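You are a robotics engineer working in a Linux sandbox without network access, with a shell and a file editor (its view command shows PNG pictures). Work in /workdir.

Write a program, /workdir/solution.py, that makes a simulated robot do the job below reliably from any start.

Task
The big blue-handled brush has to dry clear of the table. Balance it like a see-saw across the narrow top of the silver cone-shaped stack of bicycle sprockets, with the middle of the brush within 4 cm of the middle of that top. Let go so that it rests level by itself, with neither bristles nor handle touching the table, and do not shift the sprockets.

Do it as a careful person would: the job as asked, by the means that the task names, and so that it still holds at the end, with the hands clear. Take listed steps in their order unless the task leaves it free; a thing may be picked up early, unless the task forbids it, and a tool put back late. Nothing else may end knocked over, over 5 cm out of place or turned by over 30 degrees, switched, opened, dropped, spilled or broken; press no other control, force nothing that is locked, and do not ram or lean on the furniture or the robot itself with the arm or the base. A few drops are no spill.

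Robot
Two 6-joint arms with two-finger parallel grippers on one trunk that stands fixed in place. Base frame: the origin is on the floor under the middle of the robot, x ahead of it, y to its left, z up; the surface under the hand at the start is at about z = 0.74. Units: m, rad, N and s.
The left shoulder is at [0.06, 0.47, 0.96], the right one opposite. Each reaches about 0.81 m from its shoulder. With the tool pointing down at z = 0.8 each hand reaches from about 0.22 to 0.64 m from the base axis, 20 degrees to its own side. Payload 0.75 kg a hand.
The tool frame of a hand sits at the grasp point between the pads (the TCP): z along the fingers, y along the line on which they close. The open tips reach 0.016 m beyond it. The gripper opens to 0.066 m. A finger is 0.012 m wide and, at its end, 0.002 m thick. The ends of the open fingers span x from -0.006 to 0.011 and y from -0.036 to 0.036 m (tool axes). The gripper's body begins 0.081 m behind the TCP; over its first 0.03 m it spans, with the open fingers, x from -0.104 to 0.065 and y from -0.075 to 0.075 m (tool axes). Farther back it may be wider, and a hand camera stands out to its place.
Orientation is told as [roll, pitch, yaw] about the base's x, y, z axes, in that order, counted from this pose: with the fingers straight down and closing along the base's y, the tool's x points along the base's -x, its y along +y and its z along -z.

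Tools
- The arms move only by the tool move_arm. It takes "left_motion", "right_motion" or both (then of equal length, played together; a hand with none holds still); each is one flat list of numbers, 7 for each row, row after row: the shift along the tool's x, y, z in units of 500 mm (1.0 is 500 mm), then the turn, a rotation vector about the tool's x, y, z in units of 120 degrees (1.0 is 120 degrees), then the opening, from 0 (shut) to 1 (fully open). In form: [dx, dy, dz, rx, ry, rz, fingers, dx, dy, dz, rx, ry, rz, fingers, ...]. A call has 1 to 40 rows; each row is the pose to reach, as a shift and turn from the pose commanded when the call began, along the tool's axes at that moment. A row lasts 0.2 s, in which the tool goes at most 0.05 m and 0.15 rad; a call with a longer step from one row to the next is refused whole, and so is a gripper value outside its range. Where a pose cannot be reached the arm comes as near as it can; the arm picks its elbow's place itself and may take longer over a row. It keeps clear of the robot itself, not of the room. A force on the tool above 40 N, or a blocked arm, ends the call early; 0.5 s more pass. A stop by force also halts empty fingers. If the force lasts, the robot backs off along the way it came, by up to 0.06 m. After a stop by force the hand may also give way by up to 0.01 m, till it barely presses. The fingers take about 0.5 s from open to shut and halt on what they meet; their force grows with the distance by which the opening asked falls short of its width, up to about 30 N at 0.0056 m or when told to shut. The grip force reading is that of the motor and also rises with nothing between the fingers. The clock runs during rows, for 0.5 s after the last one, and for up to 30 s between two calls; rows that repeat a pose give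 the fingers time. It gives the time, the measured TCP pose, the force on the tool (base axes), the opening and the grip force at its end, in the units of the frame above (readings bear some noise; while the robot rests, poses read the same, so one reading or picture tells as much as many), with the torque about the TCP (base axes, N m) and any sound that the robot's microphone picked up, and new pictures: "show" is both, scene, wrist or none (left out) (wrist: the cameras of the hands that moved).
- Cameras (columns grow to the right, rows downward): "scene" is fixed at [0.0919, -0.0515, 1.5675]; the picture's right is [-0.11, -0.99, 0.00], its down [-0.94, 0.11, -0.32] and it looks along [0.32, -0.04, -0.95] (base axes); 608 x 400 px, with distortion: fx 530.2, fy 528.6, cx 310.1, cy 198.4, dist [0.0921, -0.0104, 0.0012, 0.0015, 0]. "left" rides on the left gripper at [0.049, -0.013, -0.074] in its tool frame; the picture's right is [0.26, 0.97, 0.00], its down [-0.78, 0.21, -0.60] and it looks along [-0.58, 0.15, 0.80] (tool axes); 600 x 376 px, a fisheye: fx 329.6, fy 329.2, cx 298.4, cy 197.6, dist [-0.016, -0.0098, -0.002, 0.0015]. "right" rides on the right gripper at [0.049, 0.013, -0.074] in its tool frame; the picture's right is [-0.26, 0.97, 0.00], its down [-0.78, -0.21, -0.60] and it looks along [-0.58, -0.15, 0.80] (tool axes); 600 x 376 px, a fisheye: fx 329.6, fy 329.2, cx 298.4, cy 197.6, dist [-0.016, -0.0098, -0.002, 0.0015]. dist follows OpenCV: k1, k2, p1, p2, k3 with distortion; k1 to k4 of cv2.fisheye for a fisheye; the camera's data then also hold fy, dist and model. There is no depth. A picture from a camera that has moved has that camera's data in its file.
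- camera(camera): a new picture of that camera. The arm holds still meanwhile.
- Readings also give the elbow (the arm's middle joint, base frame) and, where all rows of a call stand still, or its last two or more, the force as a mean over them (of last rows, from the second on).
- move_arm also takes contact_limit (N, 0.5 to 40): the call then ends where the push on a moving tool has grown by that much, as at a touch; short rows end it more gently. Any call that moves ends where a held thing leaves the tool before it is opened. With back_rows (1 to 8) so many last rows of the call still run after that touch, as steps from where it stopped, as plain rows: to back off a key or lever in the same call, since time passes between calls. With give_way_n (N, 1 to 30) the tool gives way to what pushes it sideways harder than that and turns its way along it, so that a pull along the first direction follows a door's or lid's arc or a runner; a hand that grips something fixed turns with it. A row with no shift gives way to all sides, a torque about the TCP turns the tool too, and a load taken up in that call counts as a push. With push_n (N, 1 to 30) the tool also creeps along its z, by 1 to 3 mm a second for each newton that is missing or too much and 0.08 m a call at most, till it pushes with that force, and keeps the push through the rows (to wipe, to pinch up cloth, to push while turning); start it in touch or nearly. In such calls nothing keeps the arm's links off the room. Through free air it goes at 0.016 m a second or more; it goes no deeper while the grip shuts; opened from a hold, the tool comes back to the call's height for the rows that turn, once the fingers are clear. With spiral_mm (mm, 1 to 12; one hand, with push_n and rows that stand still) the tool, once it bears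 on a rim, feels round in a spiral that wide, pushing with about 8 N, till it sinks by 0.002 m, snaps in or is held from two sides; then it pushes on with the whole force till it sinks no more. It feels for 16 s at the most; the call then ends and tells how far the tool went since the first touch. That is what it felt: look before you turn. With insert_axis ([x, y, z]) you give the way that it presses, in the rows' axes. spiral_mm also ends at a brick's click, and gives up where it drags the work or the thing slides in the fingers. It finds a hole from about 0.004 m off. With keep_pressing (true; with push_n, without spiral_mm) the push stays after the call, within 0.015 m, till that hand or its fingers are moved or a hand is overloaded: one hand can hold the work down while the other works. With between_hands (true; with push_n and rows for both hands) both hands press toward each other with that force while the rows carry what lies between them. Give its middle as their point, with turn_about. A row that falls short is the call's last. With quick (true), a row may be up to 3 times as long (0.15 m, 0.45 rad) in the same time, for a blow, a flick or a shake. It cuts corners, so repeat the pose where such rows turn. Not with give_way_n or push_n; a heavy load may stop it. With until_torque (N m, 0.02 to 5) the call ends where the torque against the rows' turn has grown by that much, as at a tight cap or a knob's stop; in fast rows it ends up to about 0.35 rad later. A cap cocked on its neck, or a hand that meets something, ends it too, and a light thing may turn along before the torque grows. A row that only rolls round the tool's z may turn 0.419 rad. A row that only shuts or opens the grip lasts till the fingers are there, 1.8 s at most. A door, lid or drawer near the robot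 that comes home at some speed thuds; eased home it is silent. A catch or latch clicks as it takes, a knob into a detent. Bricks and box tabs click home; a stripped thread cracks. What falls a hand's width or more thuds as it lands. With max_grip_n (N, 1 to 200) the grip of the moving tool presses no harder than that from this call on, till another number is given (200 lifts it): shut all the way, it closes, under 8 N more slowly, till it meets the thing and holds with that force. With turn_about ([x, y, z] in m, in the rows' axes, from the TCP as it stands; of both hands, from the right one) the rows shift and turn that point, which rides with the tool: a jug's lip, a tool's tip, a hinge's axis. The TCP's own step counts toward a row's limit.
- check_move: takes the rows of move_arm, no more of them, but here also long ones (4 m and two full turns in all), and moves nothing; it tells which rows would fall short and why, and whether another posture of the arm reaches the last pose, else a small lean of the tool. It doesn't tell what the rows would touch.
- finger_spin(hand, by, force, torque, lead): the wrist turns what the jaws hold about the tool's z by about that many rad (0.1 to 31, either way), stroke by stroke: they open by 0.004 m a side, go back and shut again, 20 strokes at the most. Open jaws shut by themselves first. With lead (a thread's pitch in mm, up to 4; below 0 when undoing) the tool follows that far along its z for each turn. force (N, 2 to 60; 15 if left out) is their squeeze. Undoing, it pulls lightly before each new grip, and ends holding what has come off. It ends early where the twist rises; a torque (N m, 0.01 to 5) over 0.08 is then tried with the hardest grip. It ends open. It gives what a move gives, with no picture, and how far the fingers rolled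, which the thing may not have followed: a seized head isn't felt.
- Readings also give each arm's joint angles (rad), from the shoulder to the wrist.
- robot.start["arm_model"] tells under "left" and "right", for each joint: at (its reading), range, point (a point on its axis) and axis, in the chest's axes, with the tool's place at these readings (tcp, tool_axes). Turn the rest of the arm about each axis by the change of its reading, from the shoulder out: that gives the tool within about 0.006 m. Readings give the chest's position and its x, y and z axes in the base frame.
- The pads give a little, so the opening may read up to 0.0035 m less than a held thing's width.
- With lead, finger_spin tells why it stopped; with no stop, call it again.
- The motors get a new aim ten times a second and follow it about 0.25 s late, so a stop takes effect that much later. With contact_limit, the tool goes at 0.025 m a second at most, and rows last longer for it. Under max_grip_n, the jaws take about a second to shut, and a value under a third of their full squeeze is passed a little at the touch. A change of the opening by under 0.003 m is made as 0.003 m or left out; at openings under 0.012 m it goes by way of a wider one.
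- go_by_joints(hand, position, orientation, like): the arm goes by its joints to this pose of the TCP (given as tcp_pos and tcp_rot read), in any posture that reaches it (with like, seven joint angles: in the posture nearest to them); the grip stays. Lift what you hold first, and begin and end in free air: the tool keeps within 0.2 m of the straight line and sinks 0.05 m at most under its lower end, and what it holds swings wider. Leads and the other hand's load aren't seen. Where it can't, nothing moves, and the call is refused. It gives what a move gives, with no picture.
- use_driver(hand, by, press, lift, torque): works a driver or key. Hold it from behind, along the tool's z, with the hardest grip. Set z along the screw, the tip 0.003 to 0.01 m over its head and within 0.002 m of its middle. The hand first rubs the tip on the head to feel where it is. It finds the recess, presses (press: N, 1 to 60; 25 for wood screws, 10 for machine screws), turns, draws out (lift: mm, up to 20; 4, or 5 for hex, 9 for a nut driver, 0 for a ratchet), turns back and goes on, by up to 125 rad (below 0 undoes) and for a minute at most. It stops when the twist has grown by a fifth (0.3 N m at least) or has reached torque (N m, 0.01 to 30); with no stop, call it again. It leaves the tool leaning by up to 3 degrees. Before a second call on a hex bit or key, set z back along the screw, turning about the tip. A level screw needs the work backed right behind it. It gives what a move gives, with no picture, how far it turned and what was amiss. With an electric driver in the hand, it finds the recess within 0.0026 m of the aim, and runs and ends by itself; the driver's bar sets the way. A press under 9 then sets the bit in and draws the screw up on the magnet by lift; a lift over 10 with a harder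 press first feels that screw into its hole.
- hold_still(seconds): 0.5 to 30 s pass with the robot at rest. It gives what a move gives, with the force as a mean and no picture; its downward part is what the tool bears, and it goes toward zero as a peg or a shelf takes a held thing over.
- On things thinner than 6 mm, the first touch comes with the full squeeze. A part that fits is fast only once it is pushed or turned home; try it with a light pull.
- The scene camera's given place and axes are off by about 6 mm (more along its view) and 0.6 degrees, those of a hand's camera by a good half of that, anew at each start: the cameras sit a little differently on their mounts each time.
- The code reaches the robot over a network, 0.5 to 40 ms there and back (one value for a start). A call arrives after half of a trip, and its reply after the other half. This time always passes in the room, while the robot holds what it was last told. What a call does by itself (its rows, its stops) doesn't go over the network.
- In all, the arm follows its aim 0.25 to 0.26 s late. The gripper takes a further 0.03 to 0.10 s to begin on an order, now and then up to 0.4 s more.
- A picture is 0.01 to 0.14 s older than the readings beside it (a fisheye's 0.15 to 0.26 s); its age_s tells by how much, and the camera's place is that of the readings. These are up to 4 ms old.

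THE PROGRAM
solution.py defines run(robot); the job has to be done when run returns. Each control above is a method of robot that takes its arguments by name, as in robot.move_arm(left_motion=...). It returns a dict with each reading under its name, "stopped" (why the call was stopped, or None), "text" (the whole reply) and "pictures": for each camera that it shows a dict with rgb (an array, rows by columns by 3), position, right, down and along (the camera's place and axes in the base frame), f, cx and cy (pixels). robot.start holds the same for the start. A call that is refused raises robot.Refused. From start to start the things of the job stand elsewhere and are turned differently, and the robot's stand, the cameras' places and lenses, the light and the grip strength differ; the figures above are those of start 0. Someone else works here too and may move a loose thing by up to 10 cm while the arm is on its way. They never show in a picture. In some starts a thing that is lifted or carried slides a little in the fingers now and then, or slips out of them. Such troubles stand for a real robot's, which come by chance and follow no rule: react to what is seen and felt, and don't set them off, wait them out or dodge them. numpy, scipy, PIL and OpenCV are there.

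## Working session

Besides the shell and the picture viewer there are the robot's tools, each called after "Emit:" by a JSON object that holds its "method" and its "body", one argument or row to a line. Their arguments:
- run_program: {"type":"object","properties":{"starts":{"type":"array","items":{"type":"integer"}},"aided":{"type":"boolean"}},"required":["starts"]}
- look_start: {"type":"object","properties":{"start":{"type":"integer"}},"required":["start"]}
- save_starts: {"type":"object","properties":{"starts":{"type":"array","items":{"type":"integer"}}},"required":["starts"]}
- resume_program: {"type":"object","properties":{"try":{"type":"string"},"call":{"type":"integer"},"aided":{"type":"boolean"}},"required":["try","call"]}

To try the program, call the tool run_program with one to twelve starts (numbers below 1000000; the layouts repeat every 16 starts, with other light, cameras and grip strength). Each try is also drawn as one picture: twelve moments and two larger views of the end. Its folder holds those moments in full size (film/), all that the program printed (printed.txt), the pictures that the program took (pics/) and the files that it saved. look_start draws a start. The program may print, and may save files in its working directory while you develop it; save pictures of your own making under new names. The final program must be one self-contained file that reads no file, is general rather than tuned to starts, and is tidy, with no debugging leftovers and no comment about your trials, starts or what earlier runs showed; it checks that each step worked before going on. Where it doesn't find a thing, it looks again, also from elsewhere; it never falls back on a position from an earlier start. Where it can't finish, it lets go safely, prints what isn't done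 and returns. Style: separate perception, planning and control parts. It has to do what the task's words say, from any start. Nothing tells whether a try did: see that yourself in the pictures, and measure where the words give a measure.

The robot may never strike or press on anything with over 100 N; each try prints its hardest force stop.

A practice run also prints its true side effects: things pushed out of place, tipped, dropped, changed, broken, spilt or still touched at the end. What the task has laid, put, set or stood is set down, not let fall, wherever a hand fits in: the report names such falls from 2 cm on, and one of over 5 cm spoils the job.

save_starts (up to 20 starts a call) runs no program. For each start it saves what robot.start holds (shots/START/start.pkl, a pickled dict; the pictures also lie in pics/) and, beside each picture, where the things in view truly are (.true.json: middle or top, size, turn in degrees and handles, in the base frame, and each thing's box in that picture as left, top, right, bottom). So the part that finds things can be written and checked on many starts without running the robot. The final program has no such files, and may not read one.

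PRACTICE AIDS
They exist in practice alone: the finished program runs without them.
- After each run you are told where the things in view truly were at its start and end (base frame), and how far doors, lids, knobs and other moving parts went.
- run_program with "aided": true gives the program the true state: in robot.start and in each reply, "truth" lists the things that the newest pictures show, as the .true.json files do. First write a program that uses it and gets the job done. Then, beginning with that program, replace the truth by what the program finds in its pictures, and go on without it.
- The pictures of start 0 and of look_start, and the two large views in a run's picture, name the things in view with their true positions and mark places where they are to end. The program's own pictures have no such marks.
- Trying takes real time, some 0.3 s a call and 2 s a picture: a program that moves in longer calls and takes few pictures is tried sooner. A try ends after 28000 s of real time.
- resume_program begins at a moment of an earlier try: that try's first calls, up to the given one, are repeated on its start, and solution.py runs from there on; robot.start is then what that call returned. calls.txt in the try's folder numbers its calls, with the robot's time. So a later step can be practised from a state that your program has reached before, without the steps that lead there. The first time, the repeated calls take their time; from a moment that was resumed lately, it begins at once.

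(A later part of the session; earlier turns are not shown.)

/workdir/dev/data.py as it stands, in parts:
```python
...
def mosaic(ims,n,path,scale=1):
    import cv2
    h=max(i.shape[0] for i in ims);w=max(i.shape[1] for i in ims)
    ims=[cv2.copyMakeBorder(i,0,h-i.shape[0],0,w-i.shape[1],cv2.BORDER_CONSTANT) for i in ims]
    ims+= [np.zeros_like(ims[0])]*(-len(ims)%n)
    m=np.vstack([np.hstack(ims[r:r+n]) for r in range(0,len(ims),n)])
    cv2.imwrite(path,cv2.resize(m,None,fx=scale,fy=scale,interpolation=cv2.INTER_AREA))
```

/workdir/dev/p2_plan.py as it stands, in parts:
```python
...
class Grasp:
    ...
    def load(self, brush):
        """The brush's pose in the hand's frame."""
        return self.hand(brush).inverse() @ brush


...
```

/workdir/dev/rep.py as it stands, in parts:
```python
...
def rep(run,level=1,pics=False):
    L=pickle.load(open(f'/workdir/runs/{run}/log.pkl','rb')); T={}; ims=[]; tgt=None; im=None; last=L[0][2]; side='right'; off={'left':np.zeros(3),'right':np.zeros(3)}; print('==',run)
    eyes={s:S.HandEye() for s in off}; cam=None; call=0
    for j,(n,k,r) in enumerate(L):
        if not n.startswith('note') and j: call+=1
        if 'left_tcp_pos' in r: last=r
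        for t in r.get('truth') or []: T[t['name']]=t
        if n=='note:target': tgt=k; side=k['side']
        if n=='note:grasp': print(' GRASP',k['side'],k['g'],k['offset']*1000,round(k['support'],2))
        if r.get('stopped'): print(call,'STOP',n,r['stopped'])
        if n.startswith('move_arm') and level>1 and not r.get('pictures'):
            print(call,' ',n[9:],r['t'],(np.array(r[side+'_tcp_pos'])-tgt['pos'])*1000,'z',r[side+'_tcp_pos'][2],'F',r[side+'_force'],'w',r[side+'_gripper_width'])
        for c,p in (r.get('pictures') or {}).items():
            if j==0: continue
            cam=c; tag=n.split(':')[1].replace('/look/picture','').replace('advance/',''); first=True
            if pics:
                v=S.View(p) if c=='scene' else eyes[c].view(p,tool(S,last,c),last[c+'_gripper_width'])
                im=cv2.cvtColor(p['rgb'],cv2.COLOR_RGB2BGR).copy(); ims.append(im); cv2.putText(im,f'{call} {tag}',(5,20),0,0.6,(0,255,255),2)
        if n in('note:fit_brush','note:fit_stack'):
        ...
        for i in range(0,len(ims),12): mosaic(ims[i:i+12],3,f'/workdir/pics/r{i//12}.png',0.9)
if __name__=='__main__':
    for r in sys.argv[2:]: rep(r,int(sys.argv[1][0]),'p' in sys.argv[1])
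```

Emit:
{"method": "run_program", "body": {
  "starts": [2,3,9,10,13,23,24,28],
  "aided": true
}}

```text
start 2: the program ran to its end; ended at 114 s after 82 calls; force stops 0; side effects: none; picture: runs/009_start2/film.png
truly, at the start (base frame, m): degreasing brush middle [0.359, -0.111, 0.748], turned -176.0 degrees; freewheel middle [0.272, 0.029, 0.757], turned 29.0 degrees; freewheel sprockets middle [0.272, 0.029, 0.752], turned to 0.0 degrees (shut 0.0, open 360.0); display lead middle [0.573, -0.011, 0.752]; grease brush middle [0.38, 0.27, 0.746], turned -10.0 degrees; plus key middle [0.566, -0.104, 0.785], slid to -0.0 (shut 0.0, open 0.002); power key middle [0.553, -0.106, 0.771], slid to -0.0 (shut 0.0, open 0.002); minus key middle [0.54, -0.107, 0.757], slid to -0.0 (shut 0.0, open 0.002); throttle grip middle [0.654, -0.019, 0.76], turned to -0.0 degrees (shut 0.0, open 65.0); handlebar display middle [0.583, -0.131, 0.767], turned -90.0 degrees; zip slider middle [0.608, -0.237, 0.765], slid to 0.0 (shut 0.0, open 0.197); twist throttle middle [0.73, -0.015, 0.761], turned -78.0 degrees; display plug middle [0.575, 0.346, 0.744], turned 180.0 degrees; throttle lead middle [0.714, 0.203, 0.744]; hose clamp middle [0.719, -0.096, 0.75], turned -90.0 degrees; torque arm middle [0.728, -0.085, 0.742], turned -90.0 degrees
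truly, at the end (base frame, m): degreasing brush middle [0.273, 0.026, 0.782], turned 81.0 degrees; freewheel middle [0.272, 0.029, 0.757], turned 29.0 degrees; grease brush middle [0.38, 0.27, 0.746], turned -10.0 degrees; display plug middle [0.575, 0.346, 0.744], turned 180.0 degrees; zip slider middle [0.608, -0.237, 0.765], slid to 0.0 (shut 0.0, open 0.197); handlebar display middle [0.583, -0.131, 0.767], turned -90.0 degrees; case lid middle [0.718, -0.312, 0.78], turned to -0.0 degrees (shut 0.0, open 170.0); minus key middle [0.54, -0.107, 0.757], slid to -0.0 (shut 0.0, open 0.002)
truly, parts that move: freewheel sprockets turns from 0 (shut) to 360 (open) degrees: 0 at the start, 0 to 0 on the way, -0 at the end; plus key slides from 0 (shut) to 2 (open) mm: -0 at the start, -0 to -0 on the way, -0 at the end; power key slides from 0 (shut) to 2 (open) mm: -0 at the start, -0 to -0 on the way, -0 at the end; minus key slides from 0 (shut) to 2 (open) mm: -0 at the start, -0 to -0 on the way, -0 at the end; throttle grip turns from 0 (shut) to 65 (open) degrees: -0 at the start, -0 to -0 on the way, -0 at the end; zip slider slides from 0 (shut) to 197 (open) mm: 0 at the start, 0 to 0 on the way, 0 at the end; case lid turns from 0 (shut) to 170 (open) degrees: -0 at the start, -0 to -0 on the way, -0 at the end; left clamp band turns from 0 (shut) to 15 (open) degrees: -0 at the start, -0 to -0 on the way, -0 at the end
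Looking again: the brush does not sit in the fingers.
Looking again: the right arm stopped (stopped in row 6 (right hand): the held thing left the tool; the commanded pose is now the measured one).
Done: the brush rests level on the sprocket stack.

start 3: the program ran to its end; ended at 89 s after 65 calls; force stops 0; side effects: none; picture: runs/009_start3/film.png
truly, at the start (base frame, m): degreasing brush middle [0.359, -0.263, 0.748], turned -28.0 degrees; freewheel middle [0.345, 0.18, 0.757], turned -11.0 degrees; freewheel sprockets middle [0.345, 0.18, 0.752], turned to 0.0 degrees (shut 0.0, open 360.0); plus key middle [0.566, -0.104, 0.785], slid to -0.0 (shut 0.0, open 0.002); power key middle [0.553, -0.106, 0.771], slid to -0.0 (shut 0.0, open 0.002); grease brush middle [0.38, 0.27, 0.746], turned -10.0 degrees; minus key middle [0.54, -0.108, 0.757], slid to -0.0 (shut 0.0, open 0.002); handlebar display middle [0.583, -0.131, 0.767], turned -90.0 degrees; zip slider middle [0.608, -0.237, 0.765], slid to 0.0 (shut 0.0, open 0.197); display lead middle [0.573, -0.011, 0.752]; throttle grip middle [0.654, -0.019, 0.76], turned to -0.0 degrees (shut 0.0, open 65.0); display plug middle [0.575, 0.346, 0.744], turned 180.0 degrees; case lid middle [0.718, -0.312, 0.78], turned to -0.0 degrees (shut 0.0, open 170.0); hose clamp middle [0.719, -0.096, 0.75], turned -90.0 degrees
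truly, at the end (base frame, m): degreasing brush middle [0.346, 0.179, 0.782], turned -43.0 degrees; freewheel middle [0.345, 0.18, 0.757], turned -11.0 degrees; grease brush middle [0.38, 0.27, 0.746], turned -10.0 degrees; display plug middle [0.575, 0.346, 0.744], turned 180.0 degrees; freewheel sprockets middle [0.345, 0.18, 0.752], turned to -0.0 degrees (shut 0.0, open 360.0); zip slider middle [0.608, -0.237, 0.765], slid to 0.0 (shut 0.0, open 0.197); handlebar display middle [0.583, -0.131, 0.767], turned -90.0 degrees; case lid middle [0.718, -0.312, 0.78], turned to -0.0 degrees (shut 0.0, open 170.0)
truly, parts that move: freewheel sprockets turns from 0 (shut) to 360 (open) degrees: 0 at the start, 0 to 0 on the way, -0 at the end; plus key slides from 0 (shut) to 2 (open) mm: -0 at the start, -0 to -0 on the way, -0 at the end; power key slides from 0 (shut) to 2 (open) mm: -0 at the start, -0 to -0 on the way, -0 at the end; minus key slides from 0 (shut) to 2 (open) mm: -0 at the start, -0 to -0 on the way, -0 at the end; zip slider slides from 0 (shut) to 197 (open) mm: 0 at the start, 0 to 0 on the way, 0 at the end; throttle grip turns from 0 (shut) to 65 (open) degrees: -0 at the start, -0 to -0 on the way, -0 at the end; case lid turns from 0 (shut) to 170 (open) degrees: -0 at the start, -0 to -0 on the way, -0 at the end; left clamp band turns from 0 (shut) to 15 (open) degrees: -0 at the start, -0 to -0 on the way, -0 at the end
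Looking again: the brush has moved.
Done: the brush rests level on the sprocket stack.

start 9: the program ran to its end; ended at 61 s after 43 calls; force stops 0; side effects: none; picture: runs/009_start9/film.png
truly, at the start (base frame, m): degreasing brush middle [0.347, -0.133, 0.748], turned 42.0 degrees; freewheel middle [0.42, 0.022, 0.757], turned -7.0 degrees; freewheel sprockets middle [0.42, 0.022, 0.752], turned to 0.0 degrees (shut 0.0, open 360.0); grease brush middle [0.38, 0.27, 0.746], turned -10.0 degrees; zip slider middle [0.608, -0.237, 0.765], slid to 0.0 (shut 0.0, open 0.197); handlebar display middle [0.583, -0.131, 0.767], turned -90.0 degrees; plus key middle [0.566, -0.104, 0.785], slid to -0.0 (shut 0.0, open 0.002); power key middle [0.553, -0.106, 0.771], slid to -0.0 (shut 0.0, open 0.002); minus key middle [0.54, -0.108, 0.757], slid to -0.0 (shut 0.0, open 0.002); display lead middle [0.573, -0.011, 0.752]; case lid middle [0.718, -0.312, 0.78], turned to -0.0 degrees (shut 0.0, open 170.0); throttle grip middle [0.654, -0.019, 0.76], turned to -0.0 degrees (shut 0.0, open 65.0); zip case middle [0.718, -0.312, 0.754], turned -78.0 degrees; left clamp screw middle [0.713, -0.115, 0.75], turned to 0.0 degrees (shut 0.0, open 360.0); right clamp screw middle [0.742, -0.18, 0.75], turned to -0.0 degrees (shut 0.0, open 360.0); hose clamp middle [0.719, -0.096, 0.75], turned -90.0 degrees
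truly, at the end (base frame, m): degreasing brush middle [0.419, 0.03, 0.781], turned -89.0 degrees; freewheel middle [0.42, 0.022, 0.757], turned -7.0 degrees; grease brush middle [0.38, 0.27, 0.746], turned -10.0 degrees; display plug middle [0.575, 0.346, 0.744], turned 180.0 degrees; zip slider middle [0.608, -0.237, 0.765], slid to 0.0 (shut 0.0, open 0.197); handlebar display middle [0.583, -0.131, 0.767], turned -90.0 degrees; case lid middle [0.718, -0.312, 0.78], turned to -0.0 degrees (shut 0.0, open 170.0)
truly, parts that move: freewheel sprockets turns from 0 (shut) to 360 (open) degrees: 0 at the start, 0 to 0 on the way, 0 at the end; zip slider slides from 0 (shut) to 197 (open) mm: 0 at the start, 0 to 0 on the way, 0 at the end; plus key slides from 0 (shut) to 2 (open) mm: -0 at the start, -0 to -0 on the way, -0 at the end; power key slides from 0 (shut) to 2 (open) mm: -0 at the start, -0 to -0 on the way, -0 at the end; minus key slides from 0 (shut) to 2 (open) mm: -0 at the start, -0 to -0 on the way, -0 at the end; case lid turns from 0 (shut) to 170 (open) degrees: -0 at the start, -0 to -0 on the way, -0 at the end; throttle grip turns from 0 (shut) to 65 (open) degrees: -0 at the start, -0 to -0 on the way, -0 at the end; left clamp screw turns from 0 (shut) to 360 (open) degrees: 0 at the start, 0 to 0 on the way, 0 at the end
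Looking again: the brush has moved.
Done: the brush rests level on the sprocket stack.

start 10: the program ran to its end; ended at 90 s after 61 calls; force stops 0; side effects: none; picture: runs/009_start10/film.png
truly, at the start (base frame, m): degreasing brush middle [0.291, -0.143, 0.748], turned -149.0 degrees; freewheel middle [0.395, 0.116, 0.757], turned 14.0 degrees; freewheel sprockets middle [0.395, 0.116, 0.752], turned to 0.0 degrees (shut 0.0, open 360.0); zip slider middle [0.608, -0.187, 0.765], slid to 0.0 (shut 0.0, open 0.197); grease brush middle [0.38, 0.32, 0.746], turned -10.0 degrees; handlebar display middle [0.583, -0.081, 0.767], turned -90.0 degrees; plus key middle [0.566, -0.054, 0.785], slid to -0.0 (shut 0.0, open 0.002); power key middle [0.553, -0.056, 0.771], slid to -0.0 (shut 0.0, open 0.002); minus key middle [0.54, -0.058, 0.757], slid to -0.0 (shut 0.0, open 0.002); display lead middle [0.573, 0.039, 0.752]; case lid middle [0.718, -0.262, 0.78], turned to -0.0 degrees (shut 0.0, open 170.0); zip case middle [0.718, -0.262, 0.754], turned -78.0 degrees; throttle grip middle [0.654, 0.031, 0.76], turned to -0.0 degrees (shut 0.0, open 65.0); hose clamp middle [0.749, -0.111, 0.75], turned -90.0 degrees; axle plate middle [0.751, -0.117, 0.742], turned -90.0 degrees; hose clamp middle [0.719, -0.046, 0.75], turned -90.0 degrees
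truly, at the end (base frame, m): degreasing brush middle [0.392, 0.114, 0.782], turned -46.0 degrees; freewheel middle [0.395, 0.116, 0.757], turned 14.0 degrees; grease brush middle [0.38, 0.32, 0.746], turned -10.0 degrees; display plug middle [0.575, 0.396, 0.744], turned 180.0 degrees; freewheel sprockets middle [0.395, 0.116, 0.752], turned to 0.0 degrees (shut 0.0, open 360.0); cut-off brake middle [0.618, -0.708, 0.756], turned -90.0 degrees; zip slider middle [0.608, -0.187, 0.765], slid to 0.0 (shut 0.0, open 0.197)
truly, parts that move: freewheel sprockets turns from 0 (shut) to 360 (open) degrees: 0 at the start, 0 to 0 on the way, 0 at the end; zip slider slides from 0 (shut) to 197 (open) mm: 0 at the start, 0 to 0 on the way, 0 at the end; plus key slides from 0 (shut) to 2 (open) mm: -0 at the start, -0 to -0 on the way, -0 at the end; power key slides from 0 (shut) to 2 (open) mm: -0 at the start, -0 to -0 on the way, -0 at the end; minus key slides from 0 (shut) to 2 (open) mm: -0 at the start, -0 to -0 on the way, -0 at the end; case lid turns from 0 (shut) to 170 (open) degrees: -0 at the start, -0 to -0 on the way, -0 at the end; throttle grip turns from 0 (shut) to 65 (open) degrees: -0 at the start, -0 to -0 on the way, -0 at the end; left clamp screw turns from 0 (shut) to 360 (open) degrees: 0 at the start, 0 to 0 on the way, 0 at the end
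Looking again: the brush has moved.
Done: the brush rests level on the sprocket stack.

start 13: the program ran to its end; ended at 243 s after 204 calls; force stops 0; side effects: none; picture: runs/009_start13/film.png
truly, at the start (base frame, m): degreasing brush middle [0.31, -0.193, 0.748], turned -117.0 degrees; freewheel middle [0.31, 0.151, 0.757], turned 28.0 degrees; freewheel sprockets middle [0.31, 0.151, 0.752], turned to 0.0 degrees (shut 0.0, open 360.0); zip slider middle [0.558, -0.237, 0.765], slid to 0.0 (shut 0.0, open 0.197); grease brush middle [0.33, 0.27, 0.746], turned -10.0 degrees; handlebar display middle [0.533, -0.131, 0.767], turned -90.0 degrees; plus key middle [0.516, -0.104, 0.785], slid to -0.0 (shut 0.0, open 0.002); power key middle [0.503, -0.106, 0.771], slid to -0.0 (shut 0.0, open 0.002); minus key middle [0.49, -0.108, 0.757], slid to -0.0 (shut 0.0, open 0.002); case lid middle [0.668, -0.312, 0.78], turned to -0.0 degrees (shut 0.0, open 170.0); display lead middle [0.523, -0.011, 0.752]; zip case middle [0.668, -0.312, 0.754], turned -78.0 degrees; display plug middle [0.525, 0.346, 0.744], turned 180.0 degrees; hose clamp middle [0.699, -0.161, 0.75], turned -90.0 degrees; axle plate middle [0.701, -0.167, 0.742], turned -90.0 degrees; hose clamp middle [0.669, -0.096, 0.75], turned -90.0 degrees
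truly, at the end (base frame, m): degreasing brush middle [0.202, -0.078, 0.748], turned -84.0 degrees; freewheel middle [0.31, 0.151, 0.757], turned 28.0 degrees; grease brush middle [0.33, 0.27, 0.746], turned -10.0 degrees; display plug middle [0.525, 0.346, 0.744], turned 180.0 degrees; zip slider middle [0.558, -0.237, 0.765], slid to 0.0 (shut 0.0, open 0.197); freewheel sprockets middle [0.31, 0.151, 0.752], turned to 0.0 degrees (shut 0.0, open 360.0); case lid middle [0.668, -0.312, 0.78], turned to -0.0 degrees (shut 0.0, open 170.0); zip case middle [0.668, -0.312, 0.754], turned -78.0 degrees; handlebar display middle [0.533, -0.131, 0.767], turned -90.0 degrees; cut-off brake middle [0.568, -0.758, 0.756], turned -90.0 degrees; minus key middle [0.49, -0.108, 0.757], slid to -0.0 (shut 0.0, open 0.002); power key middle [0.503, -0.106, 0.771], slid to -0.0 (shut 0.0, open 0.002); plus key middle [0.516, -0.104, 0.785], slid to -0.0 (shut 0.0, open 0.002)
truly, parts that move: freewheel sprockets turns from 0 (shut) to 360 (open) degrees: 0 at the start, 0 to 0 on the way, 0 at the end; zip slider slides from 0 (shut) to 197 (open) mm: 0 at the start, 0 to 0 on the way, 0 at the end; plus key slides from 0 (shut) to 2 (open) mm: -0 at the start, -0 to -0 on the way, -0 at the end; power key slides from 0 (shut) to 2 (open) mm: -0 at the start, -0 to -0 on the way, -0 at the end; minus key slides from 0 (shut) to 2 (open) mm: -0 at the start, -0 to -0 on the way, -0 at the end; case lid turns from 0 (shut) to 170 (open) degrees: -0 at the start, -0 to -0 on the way, -0 at the end; throttle grip turns from 0 (shut) to 65 (open) degrees: -0 at the start, -0 to -0 on the way, -0 at the end; right clamp screw turns from 0 (shut) to 360 (open) degrees: -0 at the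 start, -0 to -0 on the way, -0 at the end
Looking again: the brush has moved.
Looking again: the fingers do not line up with the brush.
Looking again: the fingers do not line up with the brush.
Looking again: the fingers do not line up with the brush.
Looking again: the fingers do not line up with the brush.
Looking again: the fingers do not line up with the brush.
Looking again: the fingers do not line up with the brush.
Looking again: the fingers do not line up with the brush.
Looking again: the fingers do not line up with the brush.
Not done: the brush is not balanced on the sprocket stack.

start 23: the program ran to its end; ended at 222 s after 134 calls; force stops 0; side effects: none; picture: runs/009_start23/film.png
truly, at the start (base frame, m): degreasing brush middle [0.298, -0.107, 0.748], turned -28.0 degrees; freewheel middle [0.302, 0.19, 0.757], turned 30.0 degrees; freewheel sprockets middle [0.302, 0.19, 0.752], turned to 0.0 degrees (shut 0.0, open 360.0); grease brush middle [0.38, 0.27, 0.746], turned -10.0 degrees; plus key middle [0.566, -0.104, 0.785], slid to -0.0 (shut 0.0, open 0.002); power key middle [0.553, -0.106, 0.771], slid to -0.0 (shut 0.0, open 0.002); minus key middle [0.54, -0.108, 0.757], slid to -0.0 (shut 0.0, open 0.002); handlebar display middle [0.583, -0.131, 0.767], turned -90.0 degrees; display lead middle [0.573, -0.011, 0.752]; display plug middle [0.575, 0.346, 0.744], turned 180.0 degrees; zip slider middle [0.608, -0.237, 0.765], slid to 0.0 (shut 0.0, open 0.197); throttle grip middle [0.654, -0.019, 0.76], turned to -0.0 degrees (shut 0.0, open 65.0); throttle lead middle [0.714, 0.202, 0.744]; hose clamp middle [0.719, -0.096, 0.75], turned -90.0 degrees; torque arm middle [0.728, -0.085, 0.742], turned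 -90.0 degrees; twist throttle middle [0.73, -0.015, 0.761], turned -78.0 degrees
truly, at the end (base frame, m): degreasing brush middle [0.298, -0.107, 0.748], turned -28.0 degrees; freewheel middle [0.302, 0.19, 0.757], turned 30.0 degrees; grease brush middle [0.38, 0.27, 0.746], turned -10.0 degrees; display plug middle [0.575, 0.346, 0.744], turned 180.0 degrees; freewheel sprockets middle [0.302, 0.19, 0.752], turned to 0.0 degrees (shut 0.0, open 360.0); zip slider middle [0.608, -0.237, 0.765], slid to 0.0 (shut 0.0, open 0.197); handlebar display middle [0.583, -0.131, 0.767], turned -90.0 degrees; case lid middle [0.718, -0.312, 0.78], turned to -0.0 degrees (shut 0.0, open 170.0)
truly, parts that move: freewheel sprockets turns from 0 (shut) to 360 (open) degrees: 0 at the start, 0 to 0 on the way, 0 at the end; plus key slides from 0 (shut) to 2 (open) mm: -0 at the start, -0 to -0 on the way, -0 at the end; power key slides from 0 (shut) to 2 (open) mm: -0 at the start, -0 to -0 on the way, -0 at the end; minus key slides from 0 (shut) to 2 (open) mm: -0 at the start, -0 to -0 on the way, -0 at the end; zip slider slides from 0 (shut) to 197 (open) mm: 0 at the start, 0 to 0 on the way, 0 at the end; throttle grip turns from 0 (shut) to 65 (open) degrees: -0 at the start, -0 to -0 on the way, -0 at the end; case lid turns from 0 (shut) to 170 (open) degrees: -0 at the start, -0 to -0 on the way, -0 at the end
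Looking again: the brush has moved.
Looking again: the brush has moved.
Looking again: the brush has moved.
Looking again: the brush has moved.
Looking again: the brush has moved.
Looking again: the brush has moved.
Looking again: the brush has moved.
Looking again: the brush has moved.
Looking again: the brush has moved.
Looking again: the brush has moved.
Not done: the brush is not balanced on the sprocket stack.

start 24: the program ran to its end; ended at 67 s after 45 calls; force stops 0; side effects: none; picture: runs/009_start24/film.png
truly, at the start (base frame, m): degreasing brush middle [0.28, -0.139, 0.748], turned -43.0 degrees; freewheel middle [0.315, 0.118, 0.757], turned -38.0 degrees; plus key middle [0.566, -0.154, 0.785], slid to -0.0 (shut 0.0, open 0.002); power key middle [0.553, -0.156, 0.771], slid to -0.0 (shut 0.0, open 0.002); minus key middle [0.54, -0.158, 0.757], slid to -0.0 (shut 0.0, open 0.002); handlebar display middle [0.583, -0.181, 0.767], turned -90.0 degrees; freewheel sprockets middle [0.315, 0.118, 0.752], turned to 0.0 degrees (shut 0.0, open 360.0); grease brush middle [0.38, 0.22, 0.746], turned -10.0 degrees; zip slider middle [0.608, -0.287, 0.765], slid to 0.0 (shut 0.0, open 0.197); display lead middle [0.573, -0.061, 0.752]; throttle grip middle [0.654, -0.069, 0.76], turned to -0.0 degrees (shut 0.0, open 65.0); display plug middle [0.575, 0.296, 0.744], turned 180.0 degrees; left clamp screw middle [0.713, -0.165, 0.75], turned to 0.0 degrees (shut 0.0, open 360.0); hose clamp middle [0.719, -0.146, 0.75], turned -90.0 degrees; case lid middle [0.718, -0.362, 0.78], turned to -0.0 degrees (shut 0.0, open 170.0); torque arm middle [0.728, -0.135, 0.742], turned -90.0 degrees
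truly, at the end (base frame, m): degreasing brush middle [0.314, 0.115, 0.782], turned 64.0 degrees; freewheel middle [0.315, 0.118, 0.757], turned -38.0 degrees; grease brush middle [0.38, 0.22, 0.746], turned -10.0 degrees; display plug middle [0.575, 0.296, 0.744], turned 180.0 degrees; zip slider middle [0.608, -0.287, 0.765], slid to 0.0 (shut 0.0, open 0.197); freewheel sprockets middle [0.315, 0.118, 0.752], turned to 0.0 degrees (shut 0.0, open 360.0); handlebar display middle [0.583, -0.181, 0.767], turned -90.0 degrees; minus key middle [0.54, -0.158, 0.757], slid to -0.0 (shut 0.0, open 0.002); power key middle [0.553, -0.156, 0.771], slid to -0.0 (shut 0.0, open 0.002); plus key middle [0.566, -0.154, 0.785], slid to -0.0 (shut 0.0, open 0.002); case lid middle [0.718, -0.362, 0.78], turned to -0.0 degrees (shut 0.0, open 170.0); zip case middle [0.718, -0.362, 0.754], turned -78.0 degrees
truly, parts that move: plus key slides from 0 (shut) to 2 (open) mm: -0 at the start, -0 to -0 on the way, -0 at the end; power key slides from 0 (shut) to 2 (open) mm: -0 at the start, -0 to -0 on the way, -0 at the end; minus key slides from 0 (shut) to 2 (open) mm: -0 at the start, -0 to -0 on the way, -0 at the end; freewheel sprockets turns from 0 (shut) to 360 (open) degrees: 0 at the start, 0 to 0 on the way, 0 at the end; zip slider slides from 0 (shut) to 197 (open) mm: 0 at the start, 0 to 0 on the way, 0 at the end; throttle grip turns from 0 (shut) to 65 (open) degrees: -0 at the start, -0 to -0 on the way, -0 at the end; left clamp screw turns from 0 (shut) to 360 (open) degrees: 0 at the start, 0 to 0 on the way, 0 at the end; case lid turns from 0 (shut) to 170 (open) degrees: -0 at the start, -0 to -0 on the way, -0 at the end
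Looking again: the brush has moved.
Done: the brush rests level on the sprocket stack.

start 28: the program ran to its end; ended at 46 s after 36 calls; force stops 0; side effects: none; picture: runs/009_start28/film.png
truly, at the start (base frame, m): degreasing brush middle [0.31, -0.143, 0.748], turned 33.0 degrees; freewheel middle [0.32, 0.064, 0.757], turned 35.0 degrees; freewheel sprockets middle [0.32, 0.064, 0.752], turned to -0.0 degrees (shut 0.0, open 360.0); grease brush middle [0.38, 0.32, 0.746], turned -10.0 degrees; display lead middle [0.573, 0.039, 0.752]; zip slider middle [0.608, -0.187, 0.765], slid to 0.0 (shut 0.0, open 0.197); handlebar display middle [0.583, -0.081, 0.767], turned -90.0 degrees; plus key middle [0.566, -0.054, 0.785], slid to -0.0 (shut 0.0, open 0.002); power key middle [0.553, -0.056, 0.771], slid to -0.0 (shut 0.0, open 0.002); minus key middle [0.54, -0.057, 0.757], slid to -0.0 (shut 0.0, open 0.002); throttle grip middle [0.654, 0.031, 0.76], turned to -0.0 degrees (shut 0.0, open 65.0); case lid middle [0.718, -0.262, 0.78], turned to -0.0 degrees (shut 0.0, open 170.0); zip case middle [0.718, -0.262, 0.754], turned -78.0 degrees; display plug middle [0.575, 0.396, 0.744], turned 180.0 degrees; twist throttle middle [0.73, 0.035, 0.761], turned -78.0 degrees; throttle lead middle [0.714, 0.253, 0.744]
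truly, at the end (base frame, m): degreasing brush middle [0.318, 0.073, 0.781], turned -76.0 degrees; freewheel middle [0.32, 0.064, 0.757], turned 35.0 degrees; grease brush middle [0.38, 0.32, 0.746], turned -10.0 degrees; display plug middle [0.575, 0.396, 0.744], turned 180.0 degrees; zip slider middle [0.608, -0.187, 0.765], slid to 0.0 (shut 0.0, open 0.197); freewheel sprockets middle [0.32, 0.064, 0.752], turned to -0.0 degrees (shut 0.0, open 360.0)
truly, parts that move: freewheel sprockets turns from 0 (shut) to 360 (open) degrees: -0 at the start, -0 to -0 on the way, -0 at the end; zip slider slides from 0 (shut) to 197 (open) mm: 0 at the start, 0 to 0 on the way, 0 at the end; plus key slides from 0 (shut) to 2 (open) mm: -0 at the start, -0 to -0 on the way, -0 at the end; power key slides from 0 (shut) to 2 (open) mm: -0 at the start, -0 to -0 on the way, -0 at the end; minus key slides from 0 (shut) to 2 (open) mm: -0 at the start, -0 to -0 on the way, -0 at the end; throttle grip turns from 0 (shut) to 65 (open) degrees: -0 at the start, -0 to -0 on the way, -0 at the end; case lid turns from 0 (shut) to 170 (open) degrees: -0 at the start, -0 to -0 on the way, -0 at the end; left clamp screw turns from 0 (shut) to 360 (open) degrees: 0 at the start, 0 to 0 on the way, 0 at the end
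Done: the brush rests level on the sprocket stack.
```

```bash
cd /workdir/dev; python3 rep.py 1p 009_start23 | grep -v survey | head -5; cp ../pics/r0.png ../pics/a.png;  python3 rep.py 2p 009_start13 | grep -v survey | sed -n 8,40p | cut -c1-150; cp ../pics/r0.png ../pics/b.png; python3 rep.py 1p 009_start2 | grep -v 'survey.*brush' | cut -c1-150
python3 -c "
import cv2,numpy as np
a=cv2.imread('/workdir/pics/a.png');b=cv2.imread('/workdir/pics/b.png'); cv2.imwrite('/workdir/pics/m.png',np.vstack([a[:360],b[360:1080]]))"
```

```text
== 009_start23
  5 inspect                brush ok 0.90 132 pitch -2 hand@[-111.1   40.7   97.2] err [-0.8 15.5  4.5] true z 0.748 p -0
  5 inspect                stack ok 1.00  93 rel [-132.7  256.3   32. ] z 0.788 true [-135.9  264.1   26. ]
 GRASP left (-0.033, 1, 0.26) [-1.6 -2.7  5.3] 0.95
 10 _pk/pick/_line_up      brush ok 0.97 124 pitch -2 hand@[-38.    2.5  21.9] err [ 2.3 13.1  4. ] true z 0.748 p -0
  8 _pk/pick/_line_up      brush ok 0.93 116 pitch 5 hand@[38.2  8.  22.5] err [ 3.5 -8.9  1.6] true z 0.748 p -0
9   advance/_pk/pick/_line_up/reach/_mv/move 13.7 [-1.8 -1.8 -1.1] z 0.789 F [-9.0, -11.2, 2.0] w 0.066
10   advance/_pk/pick/_line_up/reach/_mv/move 14.4 [-0.7  1.6  0.6] z 0.7907 F [-11.2, -10.3, 3.2] w 0.066
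 11 _pk/pick/_line_up      brush ok 0.93 115 pitch 5 hand@[31.9 -2.4 22.3] err [ 4.9 -8.5  2. ] true z 0.748 p -0
12   advance/_pk/pick/_line_up/reach/_mv/move 16.3 [0.6 1.8 0.1] z 0.7626 F [0.9, 2.5, 5.7] w 0.066
 13 _pk/pick/_line_up      brush ok 0.96 118 pitch 4 hand@[31.5  1.5 -4.9] err [ 4.7 -5.4  0.5] true z 0.748 p -0
14   advance/_pk/pick/grip 18.5 [ 0.8  1.2 -1. ] z 0.7615 F [-0.9, 1.2, 6.0] w 0.0501
 15 _pk/pick/_check_load   brush ok 0.94 117 pitch 4 hand@[31.5 -0.6 -5.1] err [ 4.6 -5.1  0.4] true z 0.748 p -0
16   advance/_pk/pick/travel/_mv/move 21.1 [-1.2 -1.4 -3.6] z 0.8259 F [-2.3, -1.1, -11.4] w 0.0501
17   advance/_pk/pick/travel/_mv/move 21.8 [ 0.4 -0.5 -0.8] z 0.8287 F [-1.2, -2.2, -11.2] w 0.0501
 18 _pk/pick/_check_load   brush ok 0.93 115 pitch 4 hand@[31.6 -0.7 -5.2] err [ 6.3 -6.3 -0.5] true z 0.817 p -0
19   advance/lay/travel/_mv/move 24.9 [-0.7 -0.2  3.1] z 0.8224 F [-7.5, -17.4, 0.8] w 0.0501
 20 lay/_check_load        brush ok 0.93 114 pitch -0 hand@[31.5 -1.  -5.5] err [ 7.7 -7.8 -1.5] true z 0.813 p -4
 20 lay/_check_load        stack ok 0.89  34 rel [-145.    77.1  -47.7] z 0.765 true [-154.8   80.8  -51.2]
21   advance/lay/reach/_mv/move 27.3 [1.1 1.9 1.8] z 0.7728 F [0.2, 3.7, 4.8] w 0.0501
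22   advance/lay/reach/_mv/move 28.0 [ 0.1 -0.1 -1. ] z 0.77 F [5.7, 12.7, -1.0] w 0.0501
23   advance/lay/_let_go/_mv/move 29.3 [ 0.8 -0.4  4.3] z 0.7603 F [-1.6, -2.2, 11.4] w 0.0501
24   advance/lay/_let_go/grip 30.8 [-0.4 -1.   0.4] z 0.7564 F [-1.7, -1.3, 5.6] w 0.066
25   advance/lay/_let_go/_mv/move 32.3 [-0.4 -2.  -6.9] z 0.7845 F [1.4, 2.2, -8.8] w 0.066
29   advance/inspect/travel/_mv/move 43.5 [-3.7  4.7 -0.4] z 0.8709 F [-8.3, 20.7, -1.6] w 0.066
 30 inspect                brush ok 1.00 158 pitch 0 hand@[-50.    6.5 102. ] err [-6.6  6.6  5.9] true z 0.748 p -0
 30 inspect                stack ok 1.00  55 rel [-154.1   75.2   22.7] z 0.773 true [-160.9   76.2   26. ]
 GRASP left (0.03, 1, 0.26) [ 1.8  3.5 -5.3] 0.91
31   advance/_pk/pick/travel/_mv/move 46.1 [ 2.  -1.8  1.4] z 0.8414 F [9.8, -21.0, -4.1] w 0.066
32   advance/_pk/pick/_line_up/reach/_mv/move 47.6 [ 0.1 -2.9 -1.3] z 0.7902 F [2.2, -4.9, 5.7] w 0.066
33   advance/_pk/pick/_line_up/reach/_mv/move 48.4 [-1.  -0.4 -1.5] z 0.79 F [7.6, -20.2, -5.0] w 0.066
 34 _pk/pick/_line_up      brush NO 0.00   0 pitch 0 hand@[30.7 -1.9 21.3] err [45.4 66.6  5.9] true z 0.748 p -0
38   advance/inspect/travel/_mv/move 59.8 [ 2.1  2.8 -1.3] z 0.8697 F [-6.5, 23.0, -2.2] w 0.066
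 39 inspect                brush ok 0.99 156 pitch 0 hand@[-68.5   8.  101.4] err [-5.9  8.   5.2] true z 0.748 p -0
 39 inspect                stack ok 1.00  37 rel [-208.6  125.3   25. ] z 0.773 true [-216.5  131.3   26. ]
 GRASP left (0.03, 1, 0.26) [ 1.8  3.5 -5.3] 0.91
40   advance/_pk/pick/travel/_mv/move 62.5 [ 1.8  3.3 10.5] z 0.8505 F [5.5, -13.8, 8.1] w 0.0659
41   advance/_pk/pick/_line_up/reach/_mv/move 63.2 [ 1.7  3.1 59.2] z 0.85 F [5.1, -11.6, 9.3] w 0.0658
== 009_start2
  3 survey                 stack ok 1.00 120 rel [  66.6 -140.3   -5.7] z 0.775 true [  77.  -145.7   26. ]
  6 inspect                brush ok 1.00 158 pitch -3 hand@[-56.3  18.   93.9] err [ 7.4 11.   5.5] true z 0.748 p -0
  6 inspect                stack ok 1.00  28 rel [  75.5 -143.5   20.9] z 0.773 true [  77.  -145.7   26. ]
 GRASP right (0.03, 1, 0.26) [-2.9  3.4  0.9] 0.98
  9 _pk/pick/_line_up      brush ok 1.00  77 pitch -4 hand@[26.3 -7.1 24.5] err [4.8 5.1 3.7] true z 0.748 p -0
 11 _pk/pick/_line_up      brush ok 0.99  76 pitch -4 hand@[28.8 -0.5 20.8] err [4.7 4.7 3.9] true z 0.748 p -0
 13 _pk/pick/_line_up      brush ok 0.99  83 pitch -3 hand@[28.   1.8 -4.8] err [2.5 4.8 2.9] true z 0.748 p -0
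 15 _pk/pick/_check_load   brush ok 1.00  81 pitch -3 hand@[28.7  0.4 -5.4] err [2.8 4.6 3.1] true z 0.748 p -0
 18 _pk/pick/_check_load   brush ok 0.64  56 pitch -26 hand@[29.3  0.8  1.8] err [1.8 3.7 7.1] true z 0.812 p -0
 22 lay/_check_load        brush NO 0.59  48 pitch 12 hand@[27.5  2.6 -4.7] err [-3.9  0.5  6.2] true z 0.82 p 12
 25 survey                 stack ok 1.00 120 rel [-71.8 449.5  47.2] z 0.775 true [-104.5  422.   -21.2]
 28 lay/_check_load        brush ok 0.67  54 pitch 12 hand@[27.2  2.8 -4.3] err [-4.1  0.5  6. ] true z 0.814 p 11
 28 lay/_check_load        stack NO 0.95  20 rel [ 188.4 -251.4  -88.1] z 0.772 true [ 68.  318.5 -53.7]
 35 survey                 stack ok 1.00 120 rel [ 63.3 301.9  -5.5] z 0.775 true [ 51.8 317.7  26. ]
 37 inspect                brush ok 0.99 157 pitch 2 hand@[-58.7  -6.5 104.8] err [ 6.8 -5.2  5.6] true z 0.748 p 0
 37 inspect                stack NO 0.62  13 rel [ 212.7 -159.2    8.3] z 0.775 true [ 51.8 317.7  26. ]
 GRASP right (0.03, 1, 0.26) [-2.9  3.4  0.9] 0.98
 40 _pk/pick/_line_up      brush ok 1.00  68 pitch 3 hand@[ 36.5 -11.5  19.8] err [-1.9  1.3  6.2] true z 0.748 p 0
 42 _pk/pick/_line_up      brush ok 0.92  68 pitch 3 hand@[30.2 -2.7 19.9] err [-2.4  2.2  7.1] true z 0.748 p 0
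 44 _pk/pick/_line_up      brush ok 0.86  69 pitch 3 hand@[31.5  0.1 -6.6] err [-3.7  3.   5.9] true z 0.748 p 0
 46 _pk/pick/_check_load   brush ok 0.89  70 pitch 4 hand@[31.7  3.  -6. ] err [-3.4  2.9  5.5] true z 0.748 p 0
47 STOP move_arm:advance/_pk/pick/travel/_mv/move stopped in row 6 (right hand): the held thing left the tool; the commanded pose is now the measured 
 52 survey                 stack ok 1.00 120 rel [ 68.  299.3  -5.5] z 0.775 true [ 58.7 314.7  26. ]
 54 inspect                brush ok 0.99 157 pitch 2 hand@[-59.4  -5.8 105.2] err [ 7.5 -5.1  5.7] true z 0.748 p 0
 54 inspect                stack NO 0.57  16 rel [ 207.9 -146.4    8.5] z 0.775 true [ 58.7 314.7  26. ]
 GRASP right (0.03, 1, 0.26) [-2.9  3.4  0.9] 0.98
 59 _pk/pick/_line_up      brush ok 1.00  68 pitch 3 hand@[ 35.3 -11.6  22. ] err [-1.1  1.2  6.5] true z 0.748 p 0
 61 _pk/pick/_line_up      brush ok 0.94  68 pitch 3 hand@[32.  -2.6 22. ] err [-1.6  1.9  7. ] true z 0.748 p 0
 63 _pk/pick/_line_up      brush ok 0.91  74 pitch 3 hand@[30.7 -0.9 -7.3] err [-3.2  2.4  5.8] true z 0.748 p 0
 65 _pk/pick/_check_load   brush ok 0.89  70 pitch 2 hand@[31.3  2.8 -7.8] err [-3.6  2.6  6.6] true z 0.748 p 0
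 68 _pk/pick/_check_load   brush ok 0.68  54 pitch 2 hand@[31.   3.  -7.1] err [-3.   2.3  6.2] true z 0.807 p 0
 70 balance/_check_load    brush ok 0.92  73 pitch 1 hand@[31.6  2.5 -7.4] err [-4.1  3.6  2.9] true z 0.805 p -1
 70 balance/_check_load    stack ok 1.00  37 rel [ 39.9 -50.  -31.2] z 0.778 true [ 37.3 -47.3 -30.4]
 72 balance/_check_load    brush ok 0.90  71 pitch -1 hand@[32.   2.5 -7.8] err [-2.9  3.7  3.7] true z 0.802 p -2
 72 balance/_check_load    stack ok 1.00  10 rel [  5.5   1.1 -27.9] z 0.778 true [  3.4   3.4 -27.9]
 74 balance/_check_load    brush ok 0.89  70 pitch 0 hand@[32.   2.9 -7.7] err [-3.3  3.8  3.4] true z 0.79 p -1
 74 balance/_check_load    stack NO 0.58  14 rel [  5.8   0.7 -15.6] z 0.778 true [  2.7   3.4 -16. ]
 80 inspect                brush ok 0.98 155 pitch 4 hand@[-58.6   8.2 111.7] err [8.7 6.6 3.9] true z 0.782 p 4
 80 inspect                stack ok 0.77  46 rel [ 3.8 -1.4 -5.5] z 0.781 true [ 2.3  1.5 -8.2]
 82 survey                 stack ok 1.00  44 rel [ 4.2  3.3 -7.7] z 0.774 true [ 2.3  1.5 -8.2]
```

View /workdir/pics/m.png

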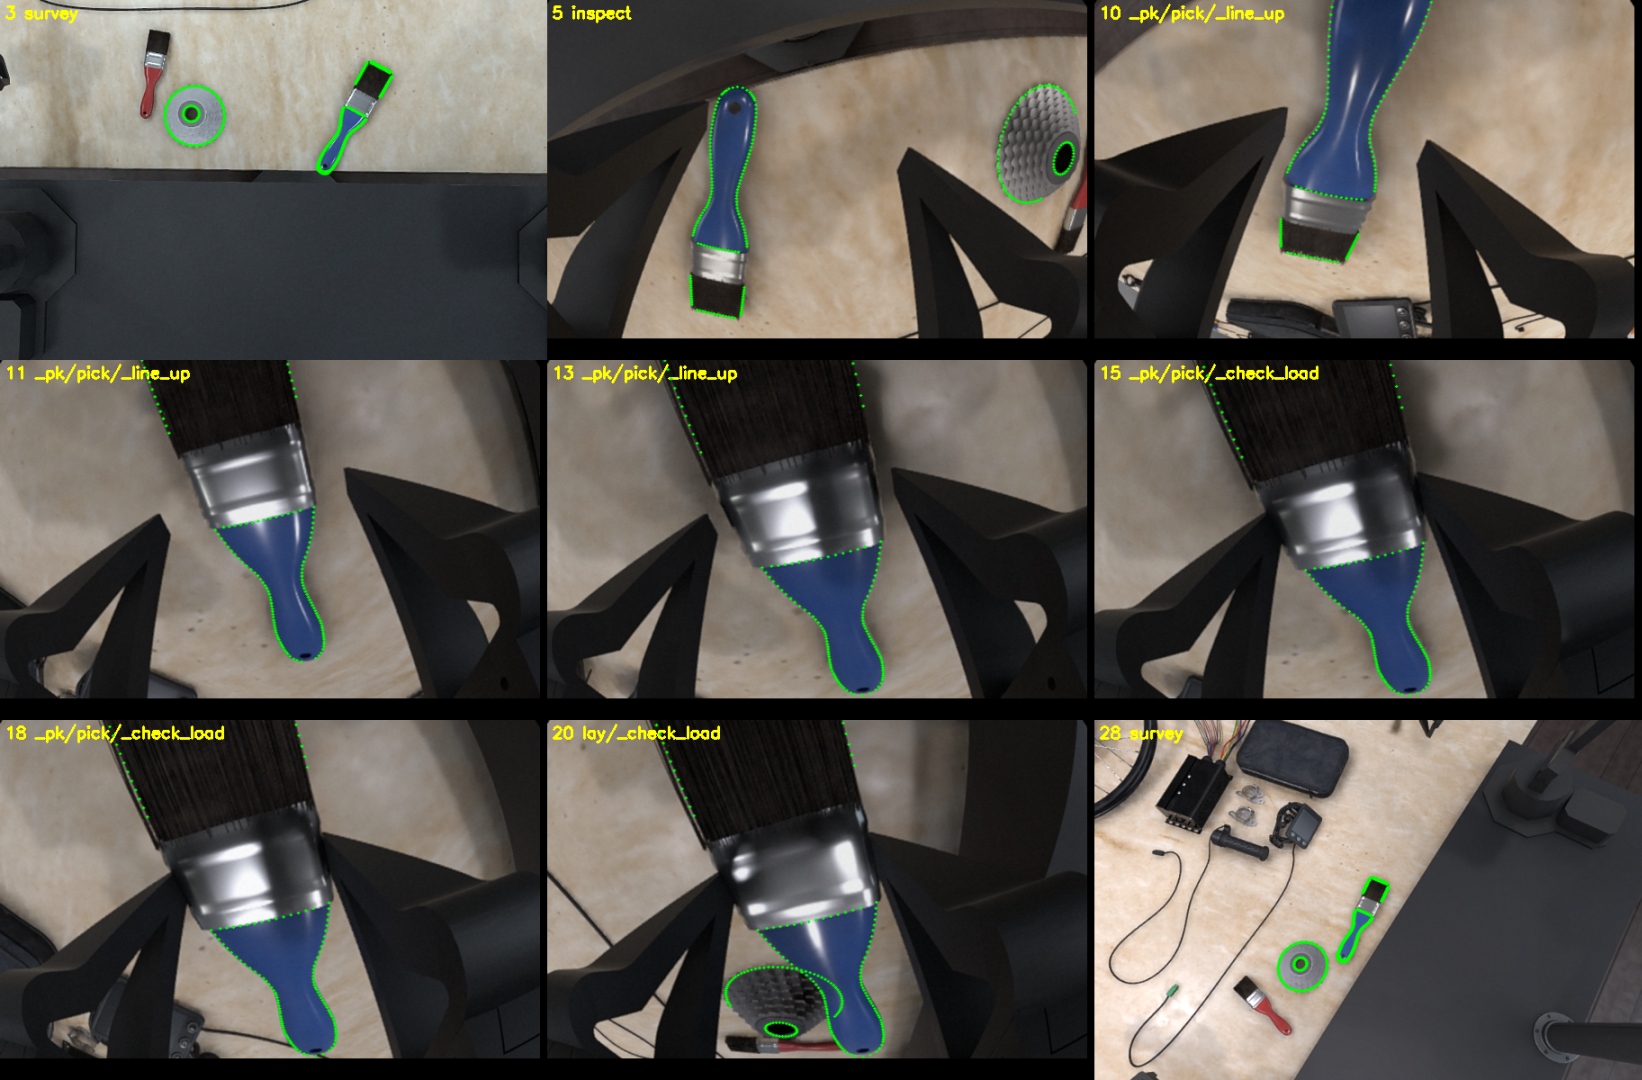

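```bash
cd /workdir/dev; cat > frames.py <<'E'
import sys; from rep import *
import rep as R
def frames(specs,n=3,scale=0.9):
    out=[]
    for run,calls in specs:
        keep=[]; R.mosaic=lambda ims,*a: keep.extend(ims); R.rep(run,0,True)
        L=pickle.load(open(f'/workdir/runs/{run}/log.pkl','rb')); L=[x for x in L[1:] if not x[0].startswith('note')]
        idx=[i+1 for i,x in enumerate(L) for c in (x[2].get('pictures') or {})]
        out+=[keep[idx.index(c)] for c in calls]
    mosaic(out,n,'/workdir/pics/m.png',scale)
if __name__=='__main__':
    frames([(a.split(':')[0],list(map(int,a.split(':')[1].split(',')))) for a in sys.argv[1:]])
E
python3 rep.py 1 009_start23 | grep -v survey | sed -n 5,8p; python3 - <<'E'
import pickle
L=[x for x in pickle.load(open('/workdir/runs/009_start13/log.pkl','rb')) if not x[0].startswith('note')]
for i in (40,41,42): print(L[i][2]['text'][:900],'\n')
E
python3 frames.py 009_start23:12 009_start13:37,39 009_start2:15,18,22,46,68,74 | grep -v GRASP | head -0;  python3 frames.py 009_start23:12 009_start13:37,39 009_start2:15,18,22,46,68,74 >/dev/null
```

```text
 10 _pk/pick/_line_up      brush ok 0.97 124 pitch -2 hand@[-38.    2.5  21.9] err [ 2.3 13.1  4. ] true z 0.748 p -0
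 12 _pk/pick/_line_up      brush NO 0.50  65 pitch -1 hand@[-31.4   1.3  -5.6] err [ 1.  13.   3.9] true z 0.748 p -0
 18 inspect                brush ok 0.90 128 pitch -2 hand@[-107.1   42.3  100.7] err [-0.5 15.4  3.8] true z 0.748 p -0
 18 inspect                stack ok 1.00  93 rel [-132.5  256.5   35.1] z 0.788 true [-135.9  264.1   26. ]
t: 62.5
left_tcp_pos: [0.2014, -0.0924, 0.8505]
left_tcp_rot: [0.0, -0.237, -1.437]
left_force: [5.5, -13.8, 8.1]
left_torque: [0.48, 0.24, -0.21]
left_gripper_width: 0.0659
left_grasp_force: 0.1
left_joint angles: [1.314, 0.752, 0.0, 1.136, 0.033, 1.019, -0.138]
left_elbow: [0.123, 0.2299, 1.1381]
left hand out of reach, approached as far as the arm can: row 6 (row 6: the arm would meet the robot's body; short by 0.011 m and 0.017 rad)
right_tcp_pos: [0.3334, -0.4709, 0.9344]
right_tcp_rot: [0.002, -0.007, -0.004]
right_force: [4.7, 0.2, -2.6]
right_torque: [0.02, 0.0, 0.0]
right_gripper_width: 0.066
right_grasp_force: 0.1
right_joint angles: [-0.005, -0.187, 0.0, 2.213, 0.002, 1.11, -0.003]
right_elbow: [0.063, -0.47, 1.2661]
left joints allow a turn about the tool's z of: [0.0, -1.745]
chest position: [-0.0001, 0.0001, 0.9601]
chest axes: [[1.0, 0.0, 0.0], [0.0, 1.0, 0.0], [0.0, 0.0,  

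t: 63.2
left_tcp_pos: [0.2013, -0.0926, 0.85]
left_tcp_rot: [0.0, -0.239, -1.435]
left_force: [5.1, -11.6, 9.3]
left_torque: [0.52, 0.31, -0.21]
left_gripper_width: 0.0658
left_grasp_force: 0.1
left_joint angles: [1.314, 0.752, 0.0, 1.138, 0.035, 1.016, -0.136]
left_elbow: [0.123, 0.23, 1.139]
left hand out of reach, approached as far as the arm can: row 1 (row 1: the arm would meet the robot's body; short by 0.012 m and 0.0 rad)
right_tcp_pos: [0.3334, -0.4709, 0.9344]
right_tcp_rot: [0.002, -0.007, -0.004]
right_force: [4.7, 0.5, -1.8]
right_torque: [0.08, 0.04, -0.01]
right_gripper_width: 0.066
right_grasp_force: 0.1
right_joint angles: [-0.005, -0.188, 0.0, 2.213, 0.002, 1.11, -0.003]
right_elbow: [0.063, -0.47, 1.2661]
left joints allow a turn about the tool's z of: [0.0, -1.745]
chest position: [-0.0001, 0.0001, 0.9601]
chest axes: [[1.0, 0.0, 0.0], [0.0, 1.0, 0.0], [0.0, 0.0, 1.0] 

t: 63.9
left_tcp_pos: [0.2013, -0.0926, 0.85]
left_tcp_rot: [0.0, -0.239, -1.435]
left_force: [4.0, -11.1, 9.1]
left_torque: [0.55, 0.31, -0.21]
left_gripper_width: 0.0657
left_grasp_force: 0.1
left_joint angles: [1.314, 0.752, 0.0, 1.138, 0.035, 1.016, -0.136]
left_elbow: [0.123, 0.23, 1.139]
left hand out of reach, approached as far as the arm can: row 1 (row 1: the arm would meet the robot's body; short by 0.012 m and 0.0 rad)
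right_tcp_pos: [0.3334, -0.471, 0.9345]
right_tcp_rot: [0.002, -0.007, -0.004]
right_force: [4.7, 0.3, -1.8]
right_torque: [-0.01, 0.05, -0.02]
right_gripper_width: 0.066
right_grasp_force: 0.1
right_joint angles: [-0.005, -0.188, 0.0, 2.213, 0.002, 1.11, -0.003]
right_elbow: [0.062, -0.47, 1.266]
left joints allow a turn about the tool's z of: [0.0, -1.745]
chest position: [-0.0001, 0.0001, 0.9601]
chest axes: [[1.0, 0.0, 0.0], [0.0, 1.0, 0.0], [0.0, 0.0, 1.0]] 
```

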